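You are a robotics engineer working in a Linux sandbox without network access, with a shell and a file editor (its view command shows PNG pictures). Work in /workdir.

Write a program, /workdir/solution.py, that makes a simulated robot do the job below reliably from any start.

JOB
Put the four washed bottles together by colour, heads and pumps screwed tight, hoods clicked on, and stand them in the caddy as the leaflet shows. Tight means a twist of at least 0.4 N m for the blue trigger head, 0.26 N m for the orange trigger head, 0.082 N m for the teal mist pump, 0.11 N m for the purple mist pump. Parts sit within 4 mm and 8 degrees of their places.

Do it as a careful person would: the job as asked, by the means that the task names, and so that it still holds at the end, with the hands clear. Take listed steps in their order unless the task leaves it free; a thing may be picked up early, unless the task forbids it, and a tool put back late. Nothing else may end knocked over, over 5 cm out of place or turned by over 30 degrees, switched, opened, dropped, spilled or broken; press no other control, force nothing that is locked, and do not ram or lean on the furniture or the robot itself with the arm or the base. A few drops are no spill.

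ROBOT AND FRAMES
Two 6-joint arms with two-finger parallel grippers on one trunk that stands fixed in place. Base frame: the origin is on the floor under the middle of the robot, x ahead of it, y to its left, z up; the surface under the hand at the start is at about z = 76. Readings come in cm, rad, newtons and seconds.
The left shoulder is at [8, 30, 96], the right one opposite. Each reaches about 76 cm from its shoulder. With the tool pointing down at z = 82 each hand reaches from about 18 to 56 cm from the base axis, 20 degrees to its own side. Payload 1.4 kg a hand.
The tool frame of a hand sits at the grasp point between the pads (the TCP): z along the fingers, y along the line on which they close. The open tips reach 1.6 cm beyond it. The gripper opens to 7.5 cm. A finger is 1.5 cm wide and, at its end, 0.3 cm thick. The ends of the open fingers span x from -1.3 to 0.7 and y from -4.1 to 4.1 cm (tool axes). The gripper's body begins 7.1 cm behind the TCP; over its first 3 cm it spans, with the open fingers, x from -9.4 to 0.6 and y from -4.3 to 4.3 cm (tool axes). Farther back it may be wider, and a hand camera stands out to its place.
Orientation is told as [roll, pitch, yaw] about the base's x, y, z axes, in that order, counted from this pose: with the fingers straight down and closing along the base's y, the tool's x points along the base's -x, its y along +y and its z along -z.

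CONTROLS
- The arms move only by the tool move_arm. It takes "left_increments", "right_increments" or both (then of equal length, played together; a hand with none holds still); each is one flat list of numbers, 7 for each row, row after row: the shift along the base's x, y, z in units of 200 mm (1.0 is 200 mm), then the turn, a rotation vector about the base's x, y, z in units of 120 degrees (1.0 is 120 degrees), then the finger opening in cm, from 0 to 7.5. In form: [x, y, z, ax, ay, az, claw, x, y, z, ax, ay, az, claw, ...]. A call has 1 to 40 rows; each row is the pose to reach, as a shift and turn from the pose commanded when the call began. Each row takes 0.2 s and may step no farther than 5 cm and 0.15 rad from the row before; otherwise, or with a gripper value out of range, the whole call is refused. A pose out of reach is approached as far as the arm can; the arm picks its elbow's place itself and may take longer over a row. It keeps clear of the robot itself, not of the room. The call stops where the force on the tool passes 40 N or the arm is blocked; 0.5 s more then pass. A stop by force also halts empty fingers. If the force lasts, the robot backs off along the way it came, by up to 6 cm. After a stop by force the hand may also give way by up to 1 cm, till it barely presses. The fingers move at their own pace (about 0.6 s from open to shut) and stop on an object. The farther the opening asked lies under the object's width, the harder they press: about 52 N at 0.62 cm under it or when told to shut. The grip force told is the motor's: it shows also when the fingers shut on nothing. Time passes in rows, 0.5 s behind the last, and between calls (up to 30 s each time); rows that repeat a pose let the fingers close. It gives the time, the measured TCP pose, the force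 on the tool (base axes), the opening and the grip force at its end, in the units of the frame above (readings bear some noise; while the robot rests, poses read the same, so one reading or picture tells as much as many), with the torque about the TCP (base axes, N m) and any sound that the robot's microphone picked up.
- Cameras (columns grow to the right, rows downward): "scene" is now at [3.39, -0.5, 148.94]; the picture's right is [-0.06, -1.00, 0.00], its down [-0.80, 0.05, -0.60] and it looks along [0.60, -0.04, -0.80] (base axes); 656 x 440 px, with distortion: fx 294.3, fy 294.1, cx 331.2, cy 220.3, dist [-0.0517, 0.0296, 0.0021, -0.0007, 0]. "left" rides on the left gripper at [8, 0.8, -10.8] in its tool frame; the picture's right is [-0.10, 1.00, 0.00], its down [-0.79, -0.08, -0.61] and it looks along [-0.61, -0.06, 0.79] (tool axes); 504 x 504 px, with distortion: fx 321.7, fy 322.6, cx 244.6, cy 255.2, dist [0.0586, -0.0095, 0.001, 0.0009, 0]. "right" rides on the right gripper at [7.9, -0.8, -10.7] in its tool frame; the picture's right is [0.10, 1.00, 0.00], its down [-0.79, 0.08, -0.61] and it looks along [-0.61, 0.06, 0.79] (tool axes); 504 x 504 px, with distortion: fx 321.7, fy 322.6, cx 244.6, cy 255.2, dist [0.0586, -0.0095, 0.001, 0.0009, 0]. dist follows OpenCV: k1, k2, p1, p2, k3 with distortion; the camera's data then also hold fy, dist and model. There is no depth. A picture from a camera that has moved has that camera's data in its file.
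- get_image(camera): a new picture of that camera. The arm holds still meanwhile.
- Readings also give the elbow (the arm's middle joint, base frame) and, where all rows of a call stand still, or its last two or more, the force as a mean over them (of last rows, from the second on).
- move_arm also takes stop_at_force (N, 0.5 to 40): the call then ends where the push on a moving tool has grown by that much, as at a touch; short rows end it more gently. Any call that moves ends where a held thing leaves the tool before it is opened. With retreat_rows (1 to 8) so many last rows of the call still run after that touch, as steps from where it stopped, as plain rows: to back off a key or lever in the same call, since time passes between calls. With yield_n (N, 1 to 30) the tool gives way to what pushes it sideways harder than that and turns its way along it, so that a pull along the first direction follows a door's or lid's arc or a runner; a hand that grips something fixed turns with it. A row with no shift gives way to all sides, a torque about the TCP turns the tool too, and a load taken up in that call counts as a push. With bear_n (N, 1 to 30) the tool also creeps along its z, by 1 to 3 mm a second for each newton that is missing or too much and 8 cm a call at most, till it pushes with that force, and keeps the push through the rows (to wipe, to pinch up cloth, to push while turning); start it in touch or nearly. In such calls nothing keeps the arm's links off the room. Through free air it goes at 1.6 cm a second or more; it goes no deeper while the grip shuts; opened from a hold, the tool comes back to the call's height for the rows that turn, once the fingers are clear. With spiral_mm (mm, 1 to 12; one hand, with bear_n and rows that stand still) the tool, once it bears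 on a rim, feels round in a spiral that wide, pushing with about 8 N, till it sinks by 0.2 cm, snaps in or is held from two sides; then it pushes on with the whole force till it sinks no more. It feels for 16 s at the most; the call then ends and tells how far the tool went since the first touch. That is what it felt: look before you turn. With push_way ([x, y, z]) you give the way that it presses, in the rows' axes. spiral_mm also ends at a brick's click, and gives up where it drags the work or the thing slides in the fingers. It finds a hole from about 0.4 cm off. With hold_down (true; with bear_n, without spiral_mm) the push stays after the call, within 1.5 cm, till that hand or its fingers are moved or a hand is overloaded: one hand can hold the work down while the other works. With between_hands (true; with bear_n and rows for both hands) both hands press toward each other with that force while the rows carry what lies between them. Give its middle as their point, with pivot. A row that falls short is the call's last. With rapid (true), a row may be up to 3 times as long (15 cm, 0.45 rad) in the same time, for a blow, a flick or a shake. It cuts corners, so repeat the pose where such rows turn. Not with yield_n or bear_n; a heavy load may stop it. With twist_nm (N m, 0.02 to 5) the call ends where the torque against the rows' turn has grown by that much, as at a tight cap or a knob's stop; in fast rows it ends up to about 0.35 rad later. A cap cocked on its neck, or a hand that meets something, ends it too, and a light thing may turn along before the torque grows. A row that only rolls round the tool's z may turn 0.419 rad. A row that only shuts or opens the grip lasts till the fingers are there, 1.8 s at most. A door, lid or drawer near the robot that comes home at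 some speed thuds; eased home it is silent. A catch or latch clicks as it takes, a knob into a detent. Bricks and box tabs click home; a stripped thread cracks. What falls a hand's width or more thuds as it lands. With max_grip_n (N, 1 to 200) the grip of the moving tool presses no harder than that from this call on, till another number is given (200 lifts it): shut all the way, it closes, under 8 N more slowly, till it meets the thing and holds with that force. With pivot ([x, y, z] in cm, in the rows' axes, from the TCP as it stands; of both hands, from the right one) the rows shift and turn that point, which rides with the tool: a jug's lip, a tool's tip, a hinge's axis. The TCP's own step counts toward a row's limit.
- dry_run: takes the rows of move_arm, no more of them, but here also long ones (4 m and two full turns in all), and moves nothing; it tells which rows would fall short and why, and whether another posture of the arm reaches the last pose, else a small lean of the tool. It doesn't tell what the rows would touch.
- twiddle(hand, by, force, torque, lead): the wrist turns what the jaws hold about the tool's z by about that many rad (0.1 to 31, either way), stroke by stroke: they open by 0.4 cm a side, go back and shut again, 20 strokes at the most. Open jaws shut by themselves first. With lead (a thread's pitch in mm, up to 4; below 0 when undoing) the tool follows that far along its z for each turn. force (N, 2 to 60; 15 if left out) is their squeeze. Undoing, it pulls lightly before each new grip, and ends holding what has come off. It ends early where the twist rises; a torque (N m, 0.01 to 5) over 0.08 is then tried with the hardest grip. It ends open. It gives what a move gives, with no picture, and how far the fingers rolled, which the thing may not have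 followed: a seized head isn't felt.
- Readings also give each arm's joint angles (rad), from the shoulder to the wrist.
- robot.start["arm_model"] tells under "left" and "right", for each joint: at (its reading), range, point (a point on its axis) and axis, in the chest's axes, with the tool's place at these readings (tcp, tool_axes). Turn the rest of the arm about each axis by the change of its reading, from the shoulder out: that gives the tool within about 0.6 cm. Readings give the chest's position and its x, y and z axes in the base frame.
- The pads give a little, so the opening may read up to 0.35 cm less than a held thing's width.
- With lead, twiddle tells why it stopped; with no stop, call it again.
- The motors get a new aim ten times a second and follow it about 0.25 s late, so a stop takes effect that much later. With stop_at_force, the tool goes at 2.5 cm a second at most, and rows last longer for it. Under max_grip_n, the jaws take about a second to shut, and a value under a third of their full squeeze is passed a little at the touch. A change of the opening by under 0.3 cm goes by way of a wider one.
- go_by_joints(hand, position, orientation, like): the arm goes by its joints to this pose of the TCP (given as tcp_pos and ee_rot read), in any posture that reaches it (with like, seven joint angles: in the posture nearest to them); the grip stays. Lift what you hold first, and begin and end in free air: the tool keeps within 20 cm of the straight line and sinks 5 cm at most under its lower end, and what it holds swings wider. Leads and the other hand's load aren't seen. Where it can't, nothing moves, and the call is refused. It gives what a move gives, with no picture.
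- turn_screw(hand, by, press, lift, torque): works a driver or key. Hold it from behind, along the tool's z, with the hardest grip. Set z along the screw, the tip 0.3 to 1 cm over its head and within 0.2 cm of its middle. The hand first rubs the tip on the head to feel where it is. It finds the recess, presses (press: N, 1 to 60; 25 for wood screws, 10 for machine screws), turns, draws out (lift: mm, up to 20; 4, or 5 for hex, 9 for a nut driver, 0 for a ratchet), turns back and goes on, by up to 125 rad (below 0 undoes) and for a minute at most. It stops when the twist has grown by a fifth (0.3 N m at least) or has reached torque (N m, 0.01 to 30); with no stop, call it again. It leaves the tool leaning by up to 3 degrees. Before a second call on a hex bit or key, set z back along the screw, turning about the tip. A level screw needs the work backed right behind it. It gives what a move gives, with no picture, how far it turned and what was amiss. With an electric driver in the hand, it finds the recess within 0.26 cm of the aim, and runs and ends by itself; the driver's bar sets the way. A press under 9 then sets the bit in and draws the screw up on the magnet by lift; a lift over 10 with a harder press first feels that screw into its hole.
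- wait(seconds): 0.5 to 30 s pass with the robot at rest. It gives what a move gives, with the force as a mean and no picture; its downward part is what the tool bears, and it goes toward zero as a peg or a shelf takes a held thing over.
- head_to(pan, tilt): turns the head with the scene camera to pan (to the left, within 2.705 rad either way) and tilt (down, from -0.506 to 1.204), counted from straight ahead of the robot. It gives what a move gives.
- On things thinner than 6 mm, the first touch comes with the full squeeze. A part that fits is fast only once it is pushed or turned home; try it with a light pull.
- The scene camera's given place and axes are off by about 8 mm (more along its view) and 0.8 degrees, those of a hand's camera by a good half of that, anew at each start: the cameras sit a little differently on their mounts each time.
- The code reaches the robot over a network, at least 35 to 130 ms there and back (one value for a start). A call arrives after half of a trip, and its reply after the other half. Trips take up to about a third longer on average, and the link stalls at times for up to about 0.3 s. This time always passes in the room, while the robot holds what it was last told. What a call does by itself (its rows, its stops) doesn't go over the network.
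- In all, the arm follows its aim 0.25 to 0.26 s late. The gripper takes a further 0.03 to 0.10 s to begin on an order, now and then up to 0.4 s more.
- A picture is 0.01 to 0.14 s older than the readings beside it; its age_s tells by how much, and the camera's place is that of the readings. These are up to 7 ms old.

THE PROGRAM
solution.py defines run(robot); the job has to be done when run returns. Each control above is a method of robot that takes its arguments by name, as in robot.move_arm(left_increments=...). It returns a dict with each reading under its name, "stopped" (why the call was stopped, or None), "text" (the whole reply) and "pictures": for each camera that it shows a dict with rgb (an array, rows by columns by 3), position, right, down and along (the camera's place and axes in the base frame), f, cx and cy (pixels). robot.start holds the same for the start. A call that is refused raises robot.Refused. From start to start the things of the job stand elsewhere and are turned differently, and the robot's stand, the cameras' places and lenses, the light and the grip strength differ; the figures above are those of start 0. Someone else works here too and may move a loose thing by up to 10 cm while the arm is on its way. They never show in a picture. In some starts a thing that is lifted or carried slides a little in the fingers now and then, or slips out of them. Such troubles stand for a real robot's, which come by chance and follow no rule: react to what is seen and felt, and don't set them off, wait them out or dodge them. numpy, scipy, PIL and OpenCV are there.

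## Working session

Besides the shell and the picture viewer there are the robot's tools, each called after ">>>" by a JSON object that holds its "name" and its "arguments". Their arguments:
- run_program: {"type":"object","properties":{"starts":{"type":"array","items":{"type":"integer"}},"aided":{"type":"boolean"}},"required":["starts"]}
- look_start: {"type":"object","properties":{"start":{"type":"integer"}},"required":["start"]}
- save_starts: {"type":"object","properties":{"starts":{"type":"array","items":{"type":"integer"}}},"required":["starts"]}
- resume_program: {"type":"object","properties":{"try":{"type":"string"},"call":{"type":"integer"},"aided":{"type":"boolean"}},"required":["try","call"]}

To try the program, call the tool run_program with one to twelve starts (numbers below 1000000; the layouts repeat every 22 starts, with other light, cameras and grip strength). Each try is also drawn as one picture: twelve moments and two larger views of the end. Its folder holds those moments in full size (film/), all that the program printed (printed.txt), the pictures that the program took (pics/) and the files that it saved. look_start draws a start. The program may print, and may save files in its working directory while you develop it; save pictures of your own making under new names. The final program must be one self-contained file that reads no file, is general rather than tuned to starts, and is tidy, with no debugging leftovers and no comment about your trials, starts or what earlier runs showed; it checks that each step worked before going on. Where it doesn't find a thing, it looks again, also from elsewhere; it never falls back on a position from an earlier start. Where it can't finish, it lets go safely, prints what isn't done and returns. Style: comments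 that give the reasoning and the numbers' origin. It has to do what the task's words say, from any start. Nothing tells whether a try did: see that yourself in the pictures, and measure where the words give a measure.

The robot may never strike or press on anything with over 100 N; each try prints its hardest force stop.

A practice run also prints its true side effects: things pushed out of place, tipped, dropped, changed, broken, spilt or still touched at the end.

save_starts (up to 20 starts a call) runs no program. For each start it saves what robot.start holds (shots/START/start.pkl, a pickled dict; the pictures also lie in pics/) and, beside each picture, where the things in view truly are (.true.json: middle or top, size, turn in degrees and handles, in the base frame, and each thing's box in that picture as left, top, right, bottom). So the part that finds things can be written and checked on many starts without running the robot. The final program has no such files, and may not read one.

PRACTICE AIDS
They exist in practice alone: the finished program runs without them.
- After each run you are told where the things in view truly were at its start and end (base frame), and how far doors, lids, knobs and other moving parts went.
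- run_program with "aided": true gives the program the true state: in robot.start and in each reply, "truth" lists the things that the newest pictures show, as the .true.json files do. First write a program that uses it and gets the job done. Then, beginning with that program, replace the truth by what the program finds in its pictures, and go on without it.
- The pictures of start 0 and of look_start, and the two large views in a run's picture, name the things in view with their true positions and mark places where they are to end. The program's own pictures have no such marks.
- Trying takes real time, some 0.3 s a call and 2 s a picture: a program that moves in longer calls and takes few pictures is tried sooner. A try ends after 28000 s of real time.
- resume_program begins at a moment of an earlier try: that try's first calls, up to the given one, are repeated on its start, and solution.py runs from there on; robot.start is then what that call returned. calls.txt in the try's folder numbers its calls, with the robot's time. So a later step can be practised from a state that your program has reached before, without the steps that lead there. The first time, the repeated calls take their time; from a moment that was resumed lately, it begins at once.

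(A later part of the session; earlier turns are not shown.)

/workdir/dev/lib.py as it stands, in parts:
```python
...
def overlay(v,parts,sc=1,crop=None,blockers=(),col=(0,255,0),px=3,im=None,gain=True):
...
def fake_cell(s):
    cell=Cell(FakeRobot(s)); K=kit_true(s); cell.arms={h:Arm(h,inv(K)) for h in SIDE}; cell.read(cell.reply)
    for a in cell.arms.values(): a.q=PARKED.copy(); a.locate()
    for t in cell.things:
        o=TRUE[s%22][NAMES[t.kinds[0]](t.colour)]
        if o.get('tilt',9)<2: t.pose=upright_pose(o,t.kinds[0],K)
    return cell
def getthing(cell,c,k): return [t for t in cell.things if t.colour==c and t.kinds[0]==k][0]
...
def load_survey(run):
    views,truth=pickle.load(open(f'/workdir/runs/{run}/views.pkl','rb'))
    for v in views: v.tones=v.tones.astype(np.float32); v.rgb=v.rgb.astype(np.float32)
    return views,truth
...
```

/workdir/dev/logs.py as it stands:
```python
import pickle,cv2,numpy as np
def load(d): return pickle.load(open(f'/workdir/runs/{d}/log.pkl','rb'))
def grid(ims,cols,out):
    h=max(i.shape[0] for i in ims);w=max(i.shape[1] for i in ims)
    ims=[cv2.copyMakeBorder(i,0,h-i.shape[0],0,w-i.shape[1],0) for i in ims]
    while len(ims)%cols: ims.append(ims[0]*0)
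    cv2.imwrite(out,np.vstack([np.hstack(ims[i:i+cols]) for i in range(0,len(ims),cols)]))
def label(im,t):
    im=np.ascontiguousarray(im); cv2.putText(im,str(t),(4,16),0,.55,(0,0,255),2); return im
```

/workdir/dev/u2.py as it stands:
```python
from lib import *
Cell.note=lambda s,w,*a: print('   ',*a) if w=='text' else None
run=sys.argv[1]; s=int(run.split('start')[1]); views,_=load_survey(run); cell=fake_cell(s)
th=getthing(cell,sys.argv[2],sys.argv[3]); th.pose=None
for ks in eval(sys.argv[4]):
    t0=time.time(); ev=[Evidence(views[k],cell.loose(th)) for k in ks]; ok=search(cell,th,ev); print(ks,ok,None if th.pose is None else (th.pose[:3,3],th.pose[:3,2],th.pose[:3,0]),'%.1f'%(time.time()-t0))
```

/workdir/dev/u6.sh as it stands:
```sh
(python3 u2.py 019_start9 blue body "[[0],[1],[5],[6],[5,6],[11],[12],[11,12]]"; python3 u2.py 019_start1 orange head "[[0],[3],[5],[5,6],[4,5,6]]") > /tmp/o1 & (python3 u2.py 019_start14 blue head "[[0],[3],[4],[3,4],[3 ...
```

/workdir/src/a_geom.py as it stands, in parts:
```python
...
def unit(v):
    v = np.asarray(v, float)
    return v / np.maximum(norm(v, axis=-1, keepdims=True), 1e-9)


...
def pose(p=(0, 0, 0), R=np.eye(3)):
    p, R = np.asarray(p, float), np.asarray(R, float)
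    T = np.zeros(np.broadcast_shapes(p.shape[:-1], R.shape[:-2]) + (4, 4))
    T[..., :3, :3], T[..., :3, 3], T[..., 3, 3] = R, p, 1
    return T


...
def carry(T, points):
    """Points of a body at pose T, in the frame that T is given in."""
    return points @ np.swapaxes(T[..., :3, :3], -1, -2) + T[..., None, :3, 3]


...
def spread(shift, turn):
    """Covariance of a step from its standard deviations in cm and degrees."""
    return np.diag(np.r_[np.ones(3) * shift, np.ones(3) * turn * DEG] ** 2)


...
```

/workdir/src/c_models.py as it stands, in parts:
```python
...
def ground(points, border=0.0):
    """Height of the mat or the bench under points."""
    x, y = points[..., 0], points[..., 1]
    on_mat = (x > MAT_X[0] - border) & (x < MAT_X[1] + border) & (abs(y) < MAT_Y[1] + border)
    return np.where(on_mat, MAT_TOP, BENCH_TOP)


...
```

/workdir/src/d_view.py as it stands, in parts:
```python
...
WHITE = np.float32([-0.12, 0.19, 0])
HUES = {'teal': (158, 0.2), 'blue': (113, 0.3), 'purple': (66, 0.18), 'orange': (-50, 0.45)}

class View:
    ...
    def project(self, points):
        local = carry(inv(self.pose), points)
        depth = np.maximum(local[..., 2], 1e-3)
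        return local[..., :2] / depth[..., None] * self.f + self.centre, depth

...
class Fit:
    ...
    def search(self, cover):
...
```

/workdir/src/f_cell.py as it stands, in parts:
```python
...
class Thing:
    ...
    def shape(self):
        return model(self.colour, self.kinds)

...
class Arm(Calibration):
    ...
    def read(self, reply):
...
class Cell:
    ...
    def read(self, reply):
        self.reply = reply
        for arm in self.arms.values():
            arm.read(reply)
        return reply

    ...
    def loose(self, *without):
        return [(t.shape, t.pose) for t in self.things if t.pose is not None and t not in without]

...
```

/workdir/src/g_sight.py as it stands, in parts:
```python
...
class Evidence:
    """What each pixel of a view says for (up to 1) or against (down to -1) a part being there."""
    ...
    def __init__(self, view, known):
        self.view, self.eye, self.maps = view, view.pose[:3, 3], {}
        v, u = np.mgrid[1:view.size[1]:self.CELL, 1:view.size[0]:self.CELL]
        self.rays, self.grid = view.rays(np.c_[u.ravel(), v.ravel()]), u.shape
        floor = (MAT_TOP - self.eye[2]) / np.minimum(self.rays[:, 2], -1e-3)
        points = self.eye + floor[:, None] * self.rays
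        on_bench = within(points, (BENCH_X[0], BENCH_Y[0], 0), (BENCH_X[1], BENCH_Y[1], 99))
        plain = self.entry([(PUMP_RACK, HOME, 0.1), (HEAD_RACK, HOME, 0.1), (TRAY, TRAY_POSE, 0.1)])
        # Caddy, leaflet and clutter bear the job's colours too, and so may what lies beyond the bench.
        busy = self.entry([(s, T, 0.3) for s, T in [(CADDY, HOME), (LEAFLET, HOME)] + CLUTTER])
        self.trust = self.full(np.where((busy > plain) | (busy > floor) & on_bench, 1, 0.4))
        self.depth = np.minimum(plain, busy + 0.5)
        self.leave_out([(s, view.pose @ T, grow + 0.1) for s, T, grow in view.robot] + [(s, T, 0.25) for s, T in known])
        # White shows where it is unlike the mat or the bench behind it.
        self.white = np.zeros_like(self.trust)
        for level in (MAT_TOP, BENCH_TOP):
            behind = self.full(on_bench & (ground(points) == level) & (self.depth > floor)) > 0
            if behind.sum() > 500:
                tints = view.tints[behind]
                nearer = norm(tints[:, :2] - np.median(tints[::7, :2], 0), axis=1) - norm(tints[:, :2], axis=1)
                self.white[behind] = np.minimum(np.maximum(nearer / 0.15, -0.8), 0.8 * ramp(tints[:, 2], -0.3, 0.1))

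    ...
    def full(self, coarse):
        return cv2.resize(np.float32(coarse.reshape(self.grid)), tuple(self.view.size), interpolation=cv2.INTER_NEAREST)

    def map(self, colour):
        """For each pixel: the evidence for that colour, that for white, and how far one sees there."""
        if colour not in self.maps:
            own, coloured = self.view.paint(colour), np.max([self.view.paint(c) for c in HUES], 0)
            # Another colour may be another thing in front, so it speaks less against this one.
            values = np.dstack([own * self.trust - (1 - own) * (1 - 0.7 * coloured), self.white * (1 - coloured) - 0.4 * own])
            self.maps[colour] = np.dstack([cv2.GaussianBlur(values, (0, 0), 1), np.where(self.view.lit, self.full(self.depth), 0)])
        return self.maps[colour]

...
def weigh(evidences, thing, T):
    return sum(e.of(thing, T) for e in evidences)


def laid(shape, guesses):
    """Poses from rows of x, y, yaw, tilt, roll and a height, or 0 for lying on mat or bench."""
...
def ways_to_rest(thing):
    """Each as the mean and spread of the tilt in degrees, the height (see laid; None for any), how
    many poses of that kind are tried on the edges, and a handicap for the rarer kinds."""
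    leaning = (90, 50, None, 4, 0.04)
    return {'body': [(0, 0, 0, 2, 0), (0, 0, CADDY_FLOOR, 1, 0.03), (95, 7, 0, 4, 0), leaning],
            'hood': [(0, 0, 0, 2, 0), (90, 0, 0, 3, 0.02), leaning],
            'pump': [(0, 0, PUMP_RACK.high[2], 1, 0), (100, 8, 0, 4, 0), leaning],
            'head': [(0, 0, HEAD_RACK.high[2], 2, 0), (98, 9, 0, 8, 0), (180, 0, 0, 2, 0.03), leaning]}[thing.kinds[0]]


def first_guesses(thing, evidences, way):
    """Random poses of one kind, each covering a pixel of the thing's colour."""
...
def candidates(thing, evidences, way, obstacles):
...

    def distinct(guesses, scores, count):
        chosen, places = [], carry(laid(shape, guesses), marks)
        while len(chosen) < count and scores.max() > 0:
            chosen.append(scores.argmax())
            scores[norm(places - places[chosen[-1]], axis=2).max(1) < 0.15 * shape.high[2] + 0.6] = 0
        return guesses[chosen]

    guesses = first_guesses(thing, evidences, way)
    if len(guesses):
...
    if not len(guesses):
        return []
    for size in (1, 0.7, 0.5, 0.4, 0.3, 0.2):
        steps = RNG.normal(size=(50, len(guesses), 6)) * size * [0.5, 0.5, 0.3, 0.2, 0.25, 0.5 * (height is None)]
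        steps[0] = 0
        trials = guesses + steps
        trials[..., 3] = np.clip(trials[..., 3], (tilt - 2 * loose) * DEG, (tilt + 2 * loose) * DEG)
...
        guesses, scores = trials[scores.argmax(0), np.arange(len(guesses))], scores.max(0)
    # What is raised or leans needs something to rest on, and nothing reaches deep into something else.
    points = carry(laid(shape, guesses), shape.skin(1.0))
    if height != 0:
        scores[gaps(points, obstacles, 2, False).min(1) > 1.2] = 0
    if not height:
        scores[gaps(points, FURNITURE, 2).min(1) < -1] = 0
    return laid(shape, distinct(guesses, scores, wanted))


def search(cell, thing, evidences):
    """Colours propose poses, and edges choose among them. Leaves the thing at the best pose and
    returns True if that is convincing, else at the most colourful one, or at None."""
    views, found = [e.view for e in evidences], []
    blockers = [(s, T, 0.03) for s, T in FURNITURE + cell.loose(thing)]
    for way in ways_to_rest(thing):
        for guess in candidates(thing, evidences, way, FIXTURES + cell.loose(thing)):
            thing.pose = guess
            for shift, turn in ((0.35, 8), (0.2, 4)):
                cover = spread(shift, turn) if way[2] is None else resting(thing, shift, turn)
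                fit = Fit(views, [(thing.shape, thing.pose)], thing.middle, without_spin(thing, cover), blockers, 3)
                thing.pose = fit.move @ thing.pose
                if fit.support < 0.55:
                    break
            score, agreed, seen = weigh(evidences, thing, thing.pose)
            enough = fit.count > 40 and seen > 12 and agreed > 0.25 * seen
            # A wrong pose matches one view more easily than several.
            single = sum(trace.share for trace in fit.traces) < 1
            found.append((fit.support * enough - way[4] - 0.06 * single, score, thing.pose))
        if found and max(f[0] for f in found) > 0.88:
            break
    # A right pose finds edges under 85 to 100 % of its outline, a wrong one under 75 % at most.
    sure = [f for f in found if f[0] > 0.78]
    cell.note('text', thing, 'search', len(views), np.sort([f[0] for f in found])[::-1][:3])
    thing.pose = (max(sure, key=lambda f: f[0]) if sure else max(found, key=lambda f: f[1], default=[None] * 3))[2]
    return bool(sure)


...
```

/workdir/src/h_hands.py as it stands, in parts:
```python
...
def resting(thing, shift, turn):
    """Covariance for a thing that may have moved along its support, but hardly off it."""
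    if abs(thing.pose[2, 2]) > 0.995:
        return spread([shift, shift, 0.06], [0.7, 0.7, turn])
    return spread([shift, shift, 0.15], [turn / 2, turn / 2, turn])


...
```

```bash
cd /workdir/dev; cat > u5.py <<'E'
from lib import *
ims=[]
for run,c,kind,ks in eval(sys.argv[1]):
    s=int(run.split('start')[1]); views,_=load_survey(run); cell=fake_cell(s); th=getthing(cell,c,kind); th.pose=None
    for k in ks:
        v=views[k]; e=Evidence(v,cell.loose(th)); search(cell,th,[e])
        f=Fit([v],[(th.shape,th.pose)],th.middle,spread(.1,2),[(a,b,.03) for a,b in FURNITURE+cell.loose(th)],3); t=f.traces[0]
        uv,d=v.project(at(th.pose,(th.shape.low+th.shape.high)/2)[None]); w=v.f/d[0]*18; sc=480/w; o=uv[0]-w/2
        a=overlay(v,[],sc,(*o,w,w)); m=e.map(c)
        for u,ok in zip(t.uv,f.found): cv2.circle(a,tuple(((u+.5-o)*sc).astype(int)),1,(0,255,0) if ok else (0,0,255),-1)
        b=(np.dstack([m[...,0].clip(0,1)*255,m[...,1].clip(0,1)*255,(-m[...,1]).clip(0,1)*80])*(m[...,2:]>0)).astype(np.uint8)
        b=overlay(v,[],sc,(*o,w,w),im=cv2.resize(b,None,fx=sc,fy=sc))
        print(k,f.support,f.found[t.paints!='crease'].mean(),weigh([e],th,th.pose))
        ims+=[a,b]
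grid(ims,4,'../v/a.png')
E
python3 u5.py "[('019_start9','blue','body',[1,12]),('019_start14','blue','head',[6,15]),('019_start1','orange','head',[3,5])]"
```

```text
1 0.9868421052631579 0.9868421052631579 [20.68  7.39 26.  ]
12 0.9415204678362573 0.9415204678362573 [60.19  9.37 29.  ]
6 0.5622119815668203 0.5506329113924051 [30.35 19.26 24.  ]
15 0.37656903765690375 0.3592814371257485 [39.1   5.62 11.  ]
3 0.9623655913978495 0.9586206896551724 [20.05 14.38 17.  ]
5 0.3198992443324937 0.3086816720257235 [36.11  1.24 17.  ]
```

View /workdir/v/a.png

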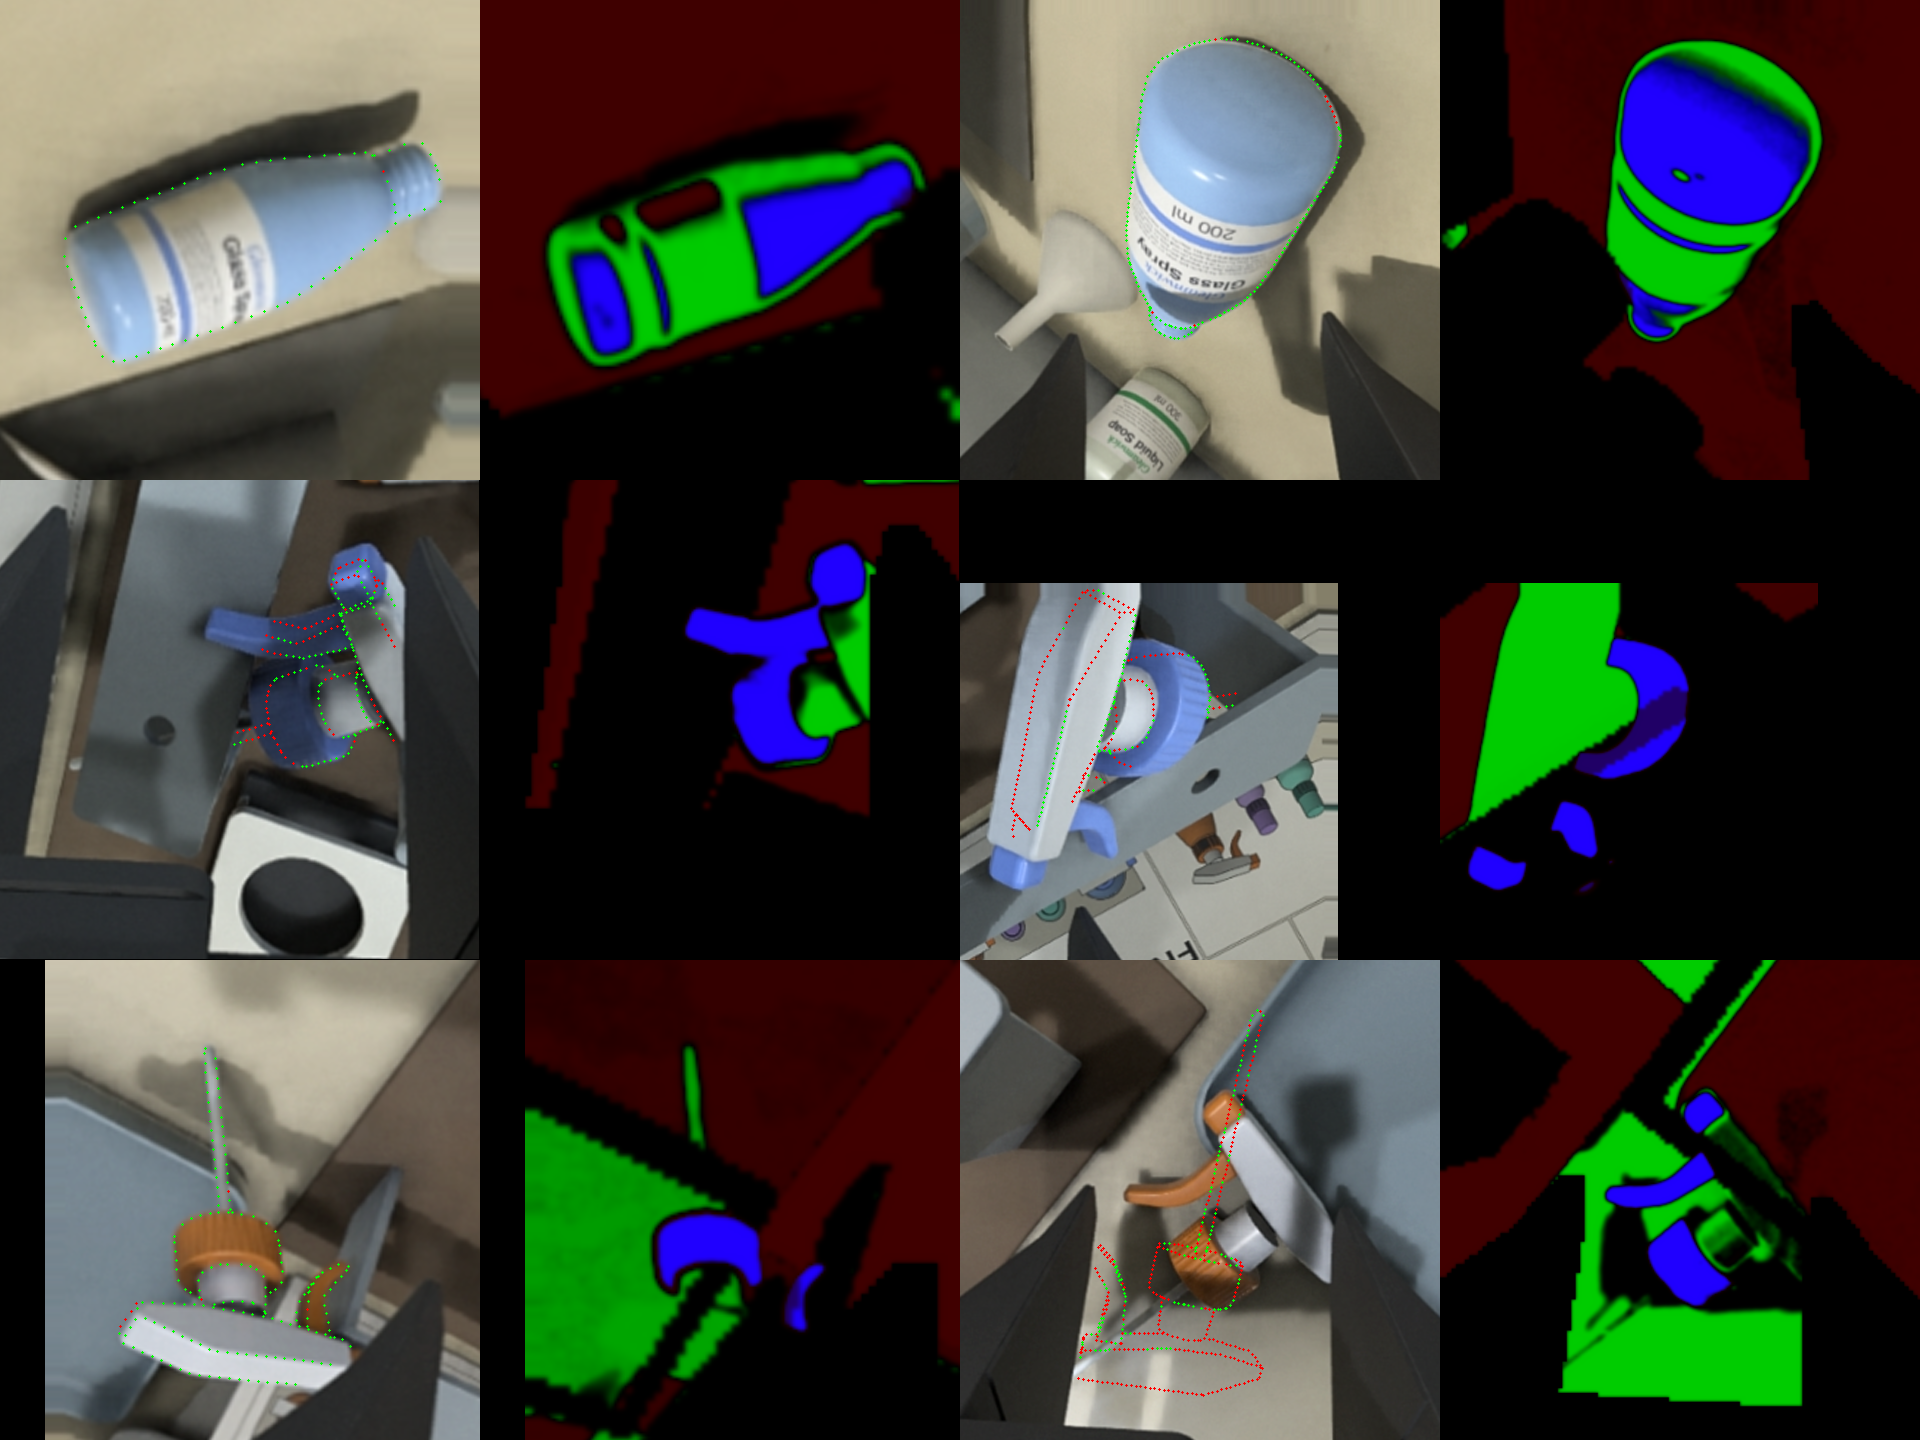

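```bash
cd /workdir; python3 - <<'E'
s=open('src/g_sight.py').read()
s=s.replace("""        for level in (MAT_TOP, BENCH_TOP):
            behind = self.full(on_bench & (ground(points) == level) & (self.depth > floor)) > 0
""","""        for level in (MAT_TOP, BENCH_TOP):
            behind = self.full(on_bench & (ground(points) == level) & (self.depth == np.inf)) > 0
""")
s=s.replace("""            # Another colour may be another thing in front, so it speaks less against this one.
            values = np.dstack([own * self.trust - (1 - own) * (1 - 0.7 * coloured), self.white * (1 - coloured) - 0.4 * own])
""","""            # Another paint may be another thing in front, or a gleam, so it speaks less against this one.
            against = (1 - own) * (1 - 0.7 * np.maximum(coloured, self.white))
            values = np.dstack([own * self.trust - 0.7 * against, 0.5 * self.white * (1 - coloured) - 0.3 * own])
""")
s=s.replace("""    guesses = first_guesses(thing, evidences, way)
    if len(guesses):
        guesses = distinct(guesses, weigh(evidences, thing, laid(shape, guesses))[0], 5 * wanted)
    if not len(guesses):
        return []
    for size in (1, 0.7, 0.5, 0.4, 0.3, 0.2):
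        steps = RNG.normal(size=(50, len(guesses), 6)) * size * [0.5, 0.5, 0.3, 0.2, 0.25, 0.5 * (height is None)]
        steps[0] = 0
        trials = guesses + steps
        trials[..., 3] = np.clip(trials[..., 3], (tilt - 2 * loose) * DEG, (tilt + 2 * loose) * DEG)
        scores = weigh(evidences, thing, laid(shape, trials.reshape(-1, 6)))[0].reshape(len(steps), -1)
        guesses, scores = trials[scores.argmax(0), np.arange(len(guesses))], scores.max(0)
""","""    guesses = first_guesses(thing, evidences, way)
    if not len(guesses):
        return []
    scores = weigh(evidences, thing, laid(shape, guesses))[0]
    for size, kept in ((1.2, 40), (1, 24), (0.8, 14), (0.6, 8), (0.5, 6), (0.4, 4), (0.3, 4), (0.2, 4)):
        guesses = distinct(guesses, scores, kept * wanted)
        if not len(guesses):
            return []
        steps = RNG.normal(size=(8 + 160 // kept, len(guesses), 6)) * size * [0.5, 0.5, 0.3, 0.2, 0.25, 0.6 * (height is None)]
        steps[0] = 0
        trials = guesses + steps
        trials[..., 3] = np.clip(trials[..., 3], (tilt - 2 * loose) * DEG, (tilt + 2 * loose) * DEG)
        scores = weigh(evidences, thing, laid(shape, trials.reshape(-1, 6)))[0].reshape(len(steps), -1)
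        guesses, scores = trials[scores.argmax(0), np.arange(len(guesses))], scores.max(0)
""")
s=s.replace("""        chosen, places = [], carry(laid(shape, guesses), marks)
        while""","""        best = np.argsort(-scores)[:1500]
        chosen, guesses, scores, places = [], guesses[best], scores[best], carry(laid(shape, guesses[best]), marks)
        while""")
s=s.replace("leaning = (90, 50, None, 4, 0.04)","leaning = (90, 50, None, 6, 0.04)")
s=s.replace("""            for shift, turn in ((0.35, 8), (0.2, 4)):
                cover = spread(shift, turn) if way[2] is None else resting(thing, shift, turn)
""","""            for shift, turn in ((0.4, 9), (0.3, 6), (0.2, 3)):
                cover = spread(shift, turn) if way[2] != 0 or way[1] else resting(thing, shift, turn)
                sight = unit(thing.middle - views[-1].pose[:3, 3])  # along it, one view tells least
                cover[:3, :3] += np.outer(sight, sight) * (3 * shift) ** 2 * (way[2] is None)
""")
s=s.replace("cover = spread(shift, turn) if way[2] != 0 or way[1] else resting(thing, shift, turn)","cover = spread(shift, turn) if way[1] else resting(thing, shift, turn)")
s=s.replace("""                if fit.support < 0.55:
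                    break""","""                if fit.support < 0.7 - 0.03 * turn:
                    break""")
s=s.replace("agreed > 0.25 * seen","agreed > 0.2 * seen")
open('src/g_sight.py','w').write(s)
s=open('src/d_view.py').read()
s=s.replace("'blue': (113, 0.3)","'blue': (113, 0.28)")
open('src/d_view.py','w').write(s)
E
cd dev; bash u6.sh
```

```text
    blue head search 1 [0.78 0.76 0.74]	[0] True (([  0.73, -19.02,  86.11]), ([-0.66, -0.18,  0.73]), ([0.7 , 0.22, 0.68])) 1.7
    blue head search 1 [0.86 0.86 0.86]	[3] True (([  2.62, -19.65,  83.75]), ([-0.66, -0.19,  0.73]), ([0.7 , 0.22, 0.68])) 1.5
    blue head search 1 [-0.06 -0.06 -0.06]	[4] False (([ 10.63, -14.92,  78.46]), ([ 0.99, -0.12,  0.11]), ([0.11, 0.99, 0.12])) 0.8
    blue head search 2 [0.89 0.89 0.58]	[3, 4] True (([  2.42, -19.96,  83.96]), ([-0.66, -0.2 ,  0.72]), ([0.69, 0.21, 0.69])) 1.9
    blue head search 3 [0. 0. 0.]	[3, 4, 6] False (([  3.23, -21.18,  85.46]), ([-0.74, -0.64,  0.2 ]), ([ 0.66, -0.65,  0.39])) 2.8
    blue head search 1 [0.75 0.75 0.74]	[6] False (([  3.23, -21.44,  85.8 ]), ([-0.75, -0.62,  0.24]), ([ 0.65, -0.63,  0.41])) 1.5
    blue head search 1 [0.61 0.61 0.38]	[15] False (([  3.37, -21.37,  85.57]), ([-0.75, -0.63,  0.21]), ([-0.66,  0.67, -0.34])) 1.2
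    blue head search 3 [0.77 0.77 0.59]	[15, 16, 17] False (([  3.4 , -21.33,  85.54]), ([-0.74, -0.64,  0.21]), ([ 0.67, -0.63,  0.39])) 2.4
    blue head search 1 [0.18 0.15 0.14]	[17] False (([  7.92, -55.13,  80.98]), ([ 0.76, -0.56,  0.34]), ([ 0.63,  0.75, -0.18])) 1.0
    blue head search 4 [ 0.87 -0.04]	[0, 3, 4, 5] True (([  2.51, -19.91,  83.88]), ([-0.65, -0.19,  0.73]), ([0.7 , 0.21, 0.68])) 1.6
    blue head search 3 [ 0.    0.   -0.04]	[3, 4, 5] False (([  5.47, -17.53,  80.74]), ([-0.74, -0.23,  0.63]), ([-0.58, -0.25, -0.78])) 2.4
    blue body search 1 [ 0.   -0.06 -0.06]	[0] False (([17.74, 16.56, 78.97]), ([ 0.99,  0.11, -0.  ]), ([ 0.1 , -0.92, -0.38])) 1.2
    blue body search 1 [0.93 0.91 0.91]	[1] True (([18.16, 14.85, 77.67]), ([0.96, 0.26, 0.12]), ([-0.29,  0.93,  0.23])) 0.4
    blue body search 1 [0.93 0.52 0.36]	[5] True (([17.74, 16.62, 79.85]), ([0.99, 0.12, 0.01]), ([-0.12,  0.99, -0.05])) 0.5
    blue body search 1 [0.88 0.56 0.45]	[6] True (([17.63, 16.81, 79.62]), ([0.99, 0.12, 0.04]), ([-0.12,  0.99,  0.1 ])) 0.5
    blue body search 2 [0.88 0.44 0.32]	[5, 6] True (([17.7 , 16.81, 79.57]), ([0.99, 0.12, 0.03]), ([-0.12,  0.99,  0.01])) 0.7
    blue body search 1 [0.84 0.3  0.23]	[11] True (([17.6 , 16.59, 79.06]), ([ 0.99,  0.11, -0.01]), ([-0.11,  0.97, -0.21])) 0.6
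    blue body search 1 [ 0.9   0.3  -0.06]	[12] True (([17.34, 16.35, 79.2 ]), ([0.99, 0.11, 0.02]), ([-0.1,  0.8,  0.6])) 0.5
    blue body search 2 [0.64 0.64 0.3 ]	[11, 12] False (([17.7 , 16.19, 78.2 ]), ([0.99, 0.14, 0.07]), ([-0.07,  0.77, -0.64])) 1.2
    orange head search 1 [-0.06 -0.06 -0.09]	[0] False (([  9.23, -44.64,  76.7 ]), ([0.91, 0.1 , 0.41]), ([-0.02,  0.98, -0.18])) 0.8
    orange head search 1 [0.86 0.86 0.5 ]	[3] True (([  5.3 , -40.27,  84.27]), ([0.  , 0.37, 0.93]), ([ 0.01,  0.93, -0.37])) 1.3
    orange head search 1 [0.79 0.77 0.77]	[5] True (([  5.29, -43.84,  78.57]), ([ 0.96, -0.13,  0.26]), ([ 0.13,  0.99, -0.01])) 1.5
    orange head search 2 [0.89 0.63 0.27]	[5, 6] True (([  5.29, -43.85,  78.56]), ([ 0.96, -0.12,  0.26]), ([0.12, 0.99, 0.01])) 1.2
    orange head search 3 [0.76 0.71 0.  ]	[4, 5, 6] False (([  5.29, -43.83,  78.6 ]), ([ 0.96, -0.12,  0.26]), ([0.13, 0.99, 0.01])) 2.8
```

```bash
cd /workdir; wc -l src/*.py dev/*.py
```

```text
   251 src/a_geom.py
    58 src/b_arm.py
   140 src/c_models.py
   210 src/d_view.py
    62 src/e_calib.py
   224 src/f_cell.py
   337 src/g_plan.py
   300 src/g_sight.py
   117 src/h_hands.py
    51 src/i_screw.py
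    44 dev/ba.py
    67 dev/drv.py
    21 dev/err.py
    10 dev/err2.py
    44 dev/err3.py
    89 dev/ex.py
    30 dev/fing.py
    32 dev/fing2.py
    47 dev/kin.py
    31 dev/kit.py
    26 dev/kit2.py
    25 dev/kit3.py
    71 dev/lib.py
     9 dev/logs.py
    11 dev/mont.py
    45 dev/parts.py
    26 dev/regall.py
    16 dev/t1.py
    23 dev/t2.py
    17 dev/t3.py
    16 dev/t4.py
    25 dev/t5.py
    19 dev/t6.py
    13 dev/t7.py
    11 dev/t8.py
    44 dev/t9.py
    11 dev/u1.py
     6 dev/u2.py
    10 dev/u3.py
    11 dev/u4.py
    15 dev/u5.py
  2615 total
```

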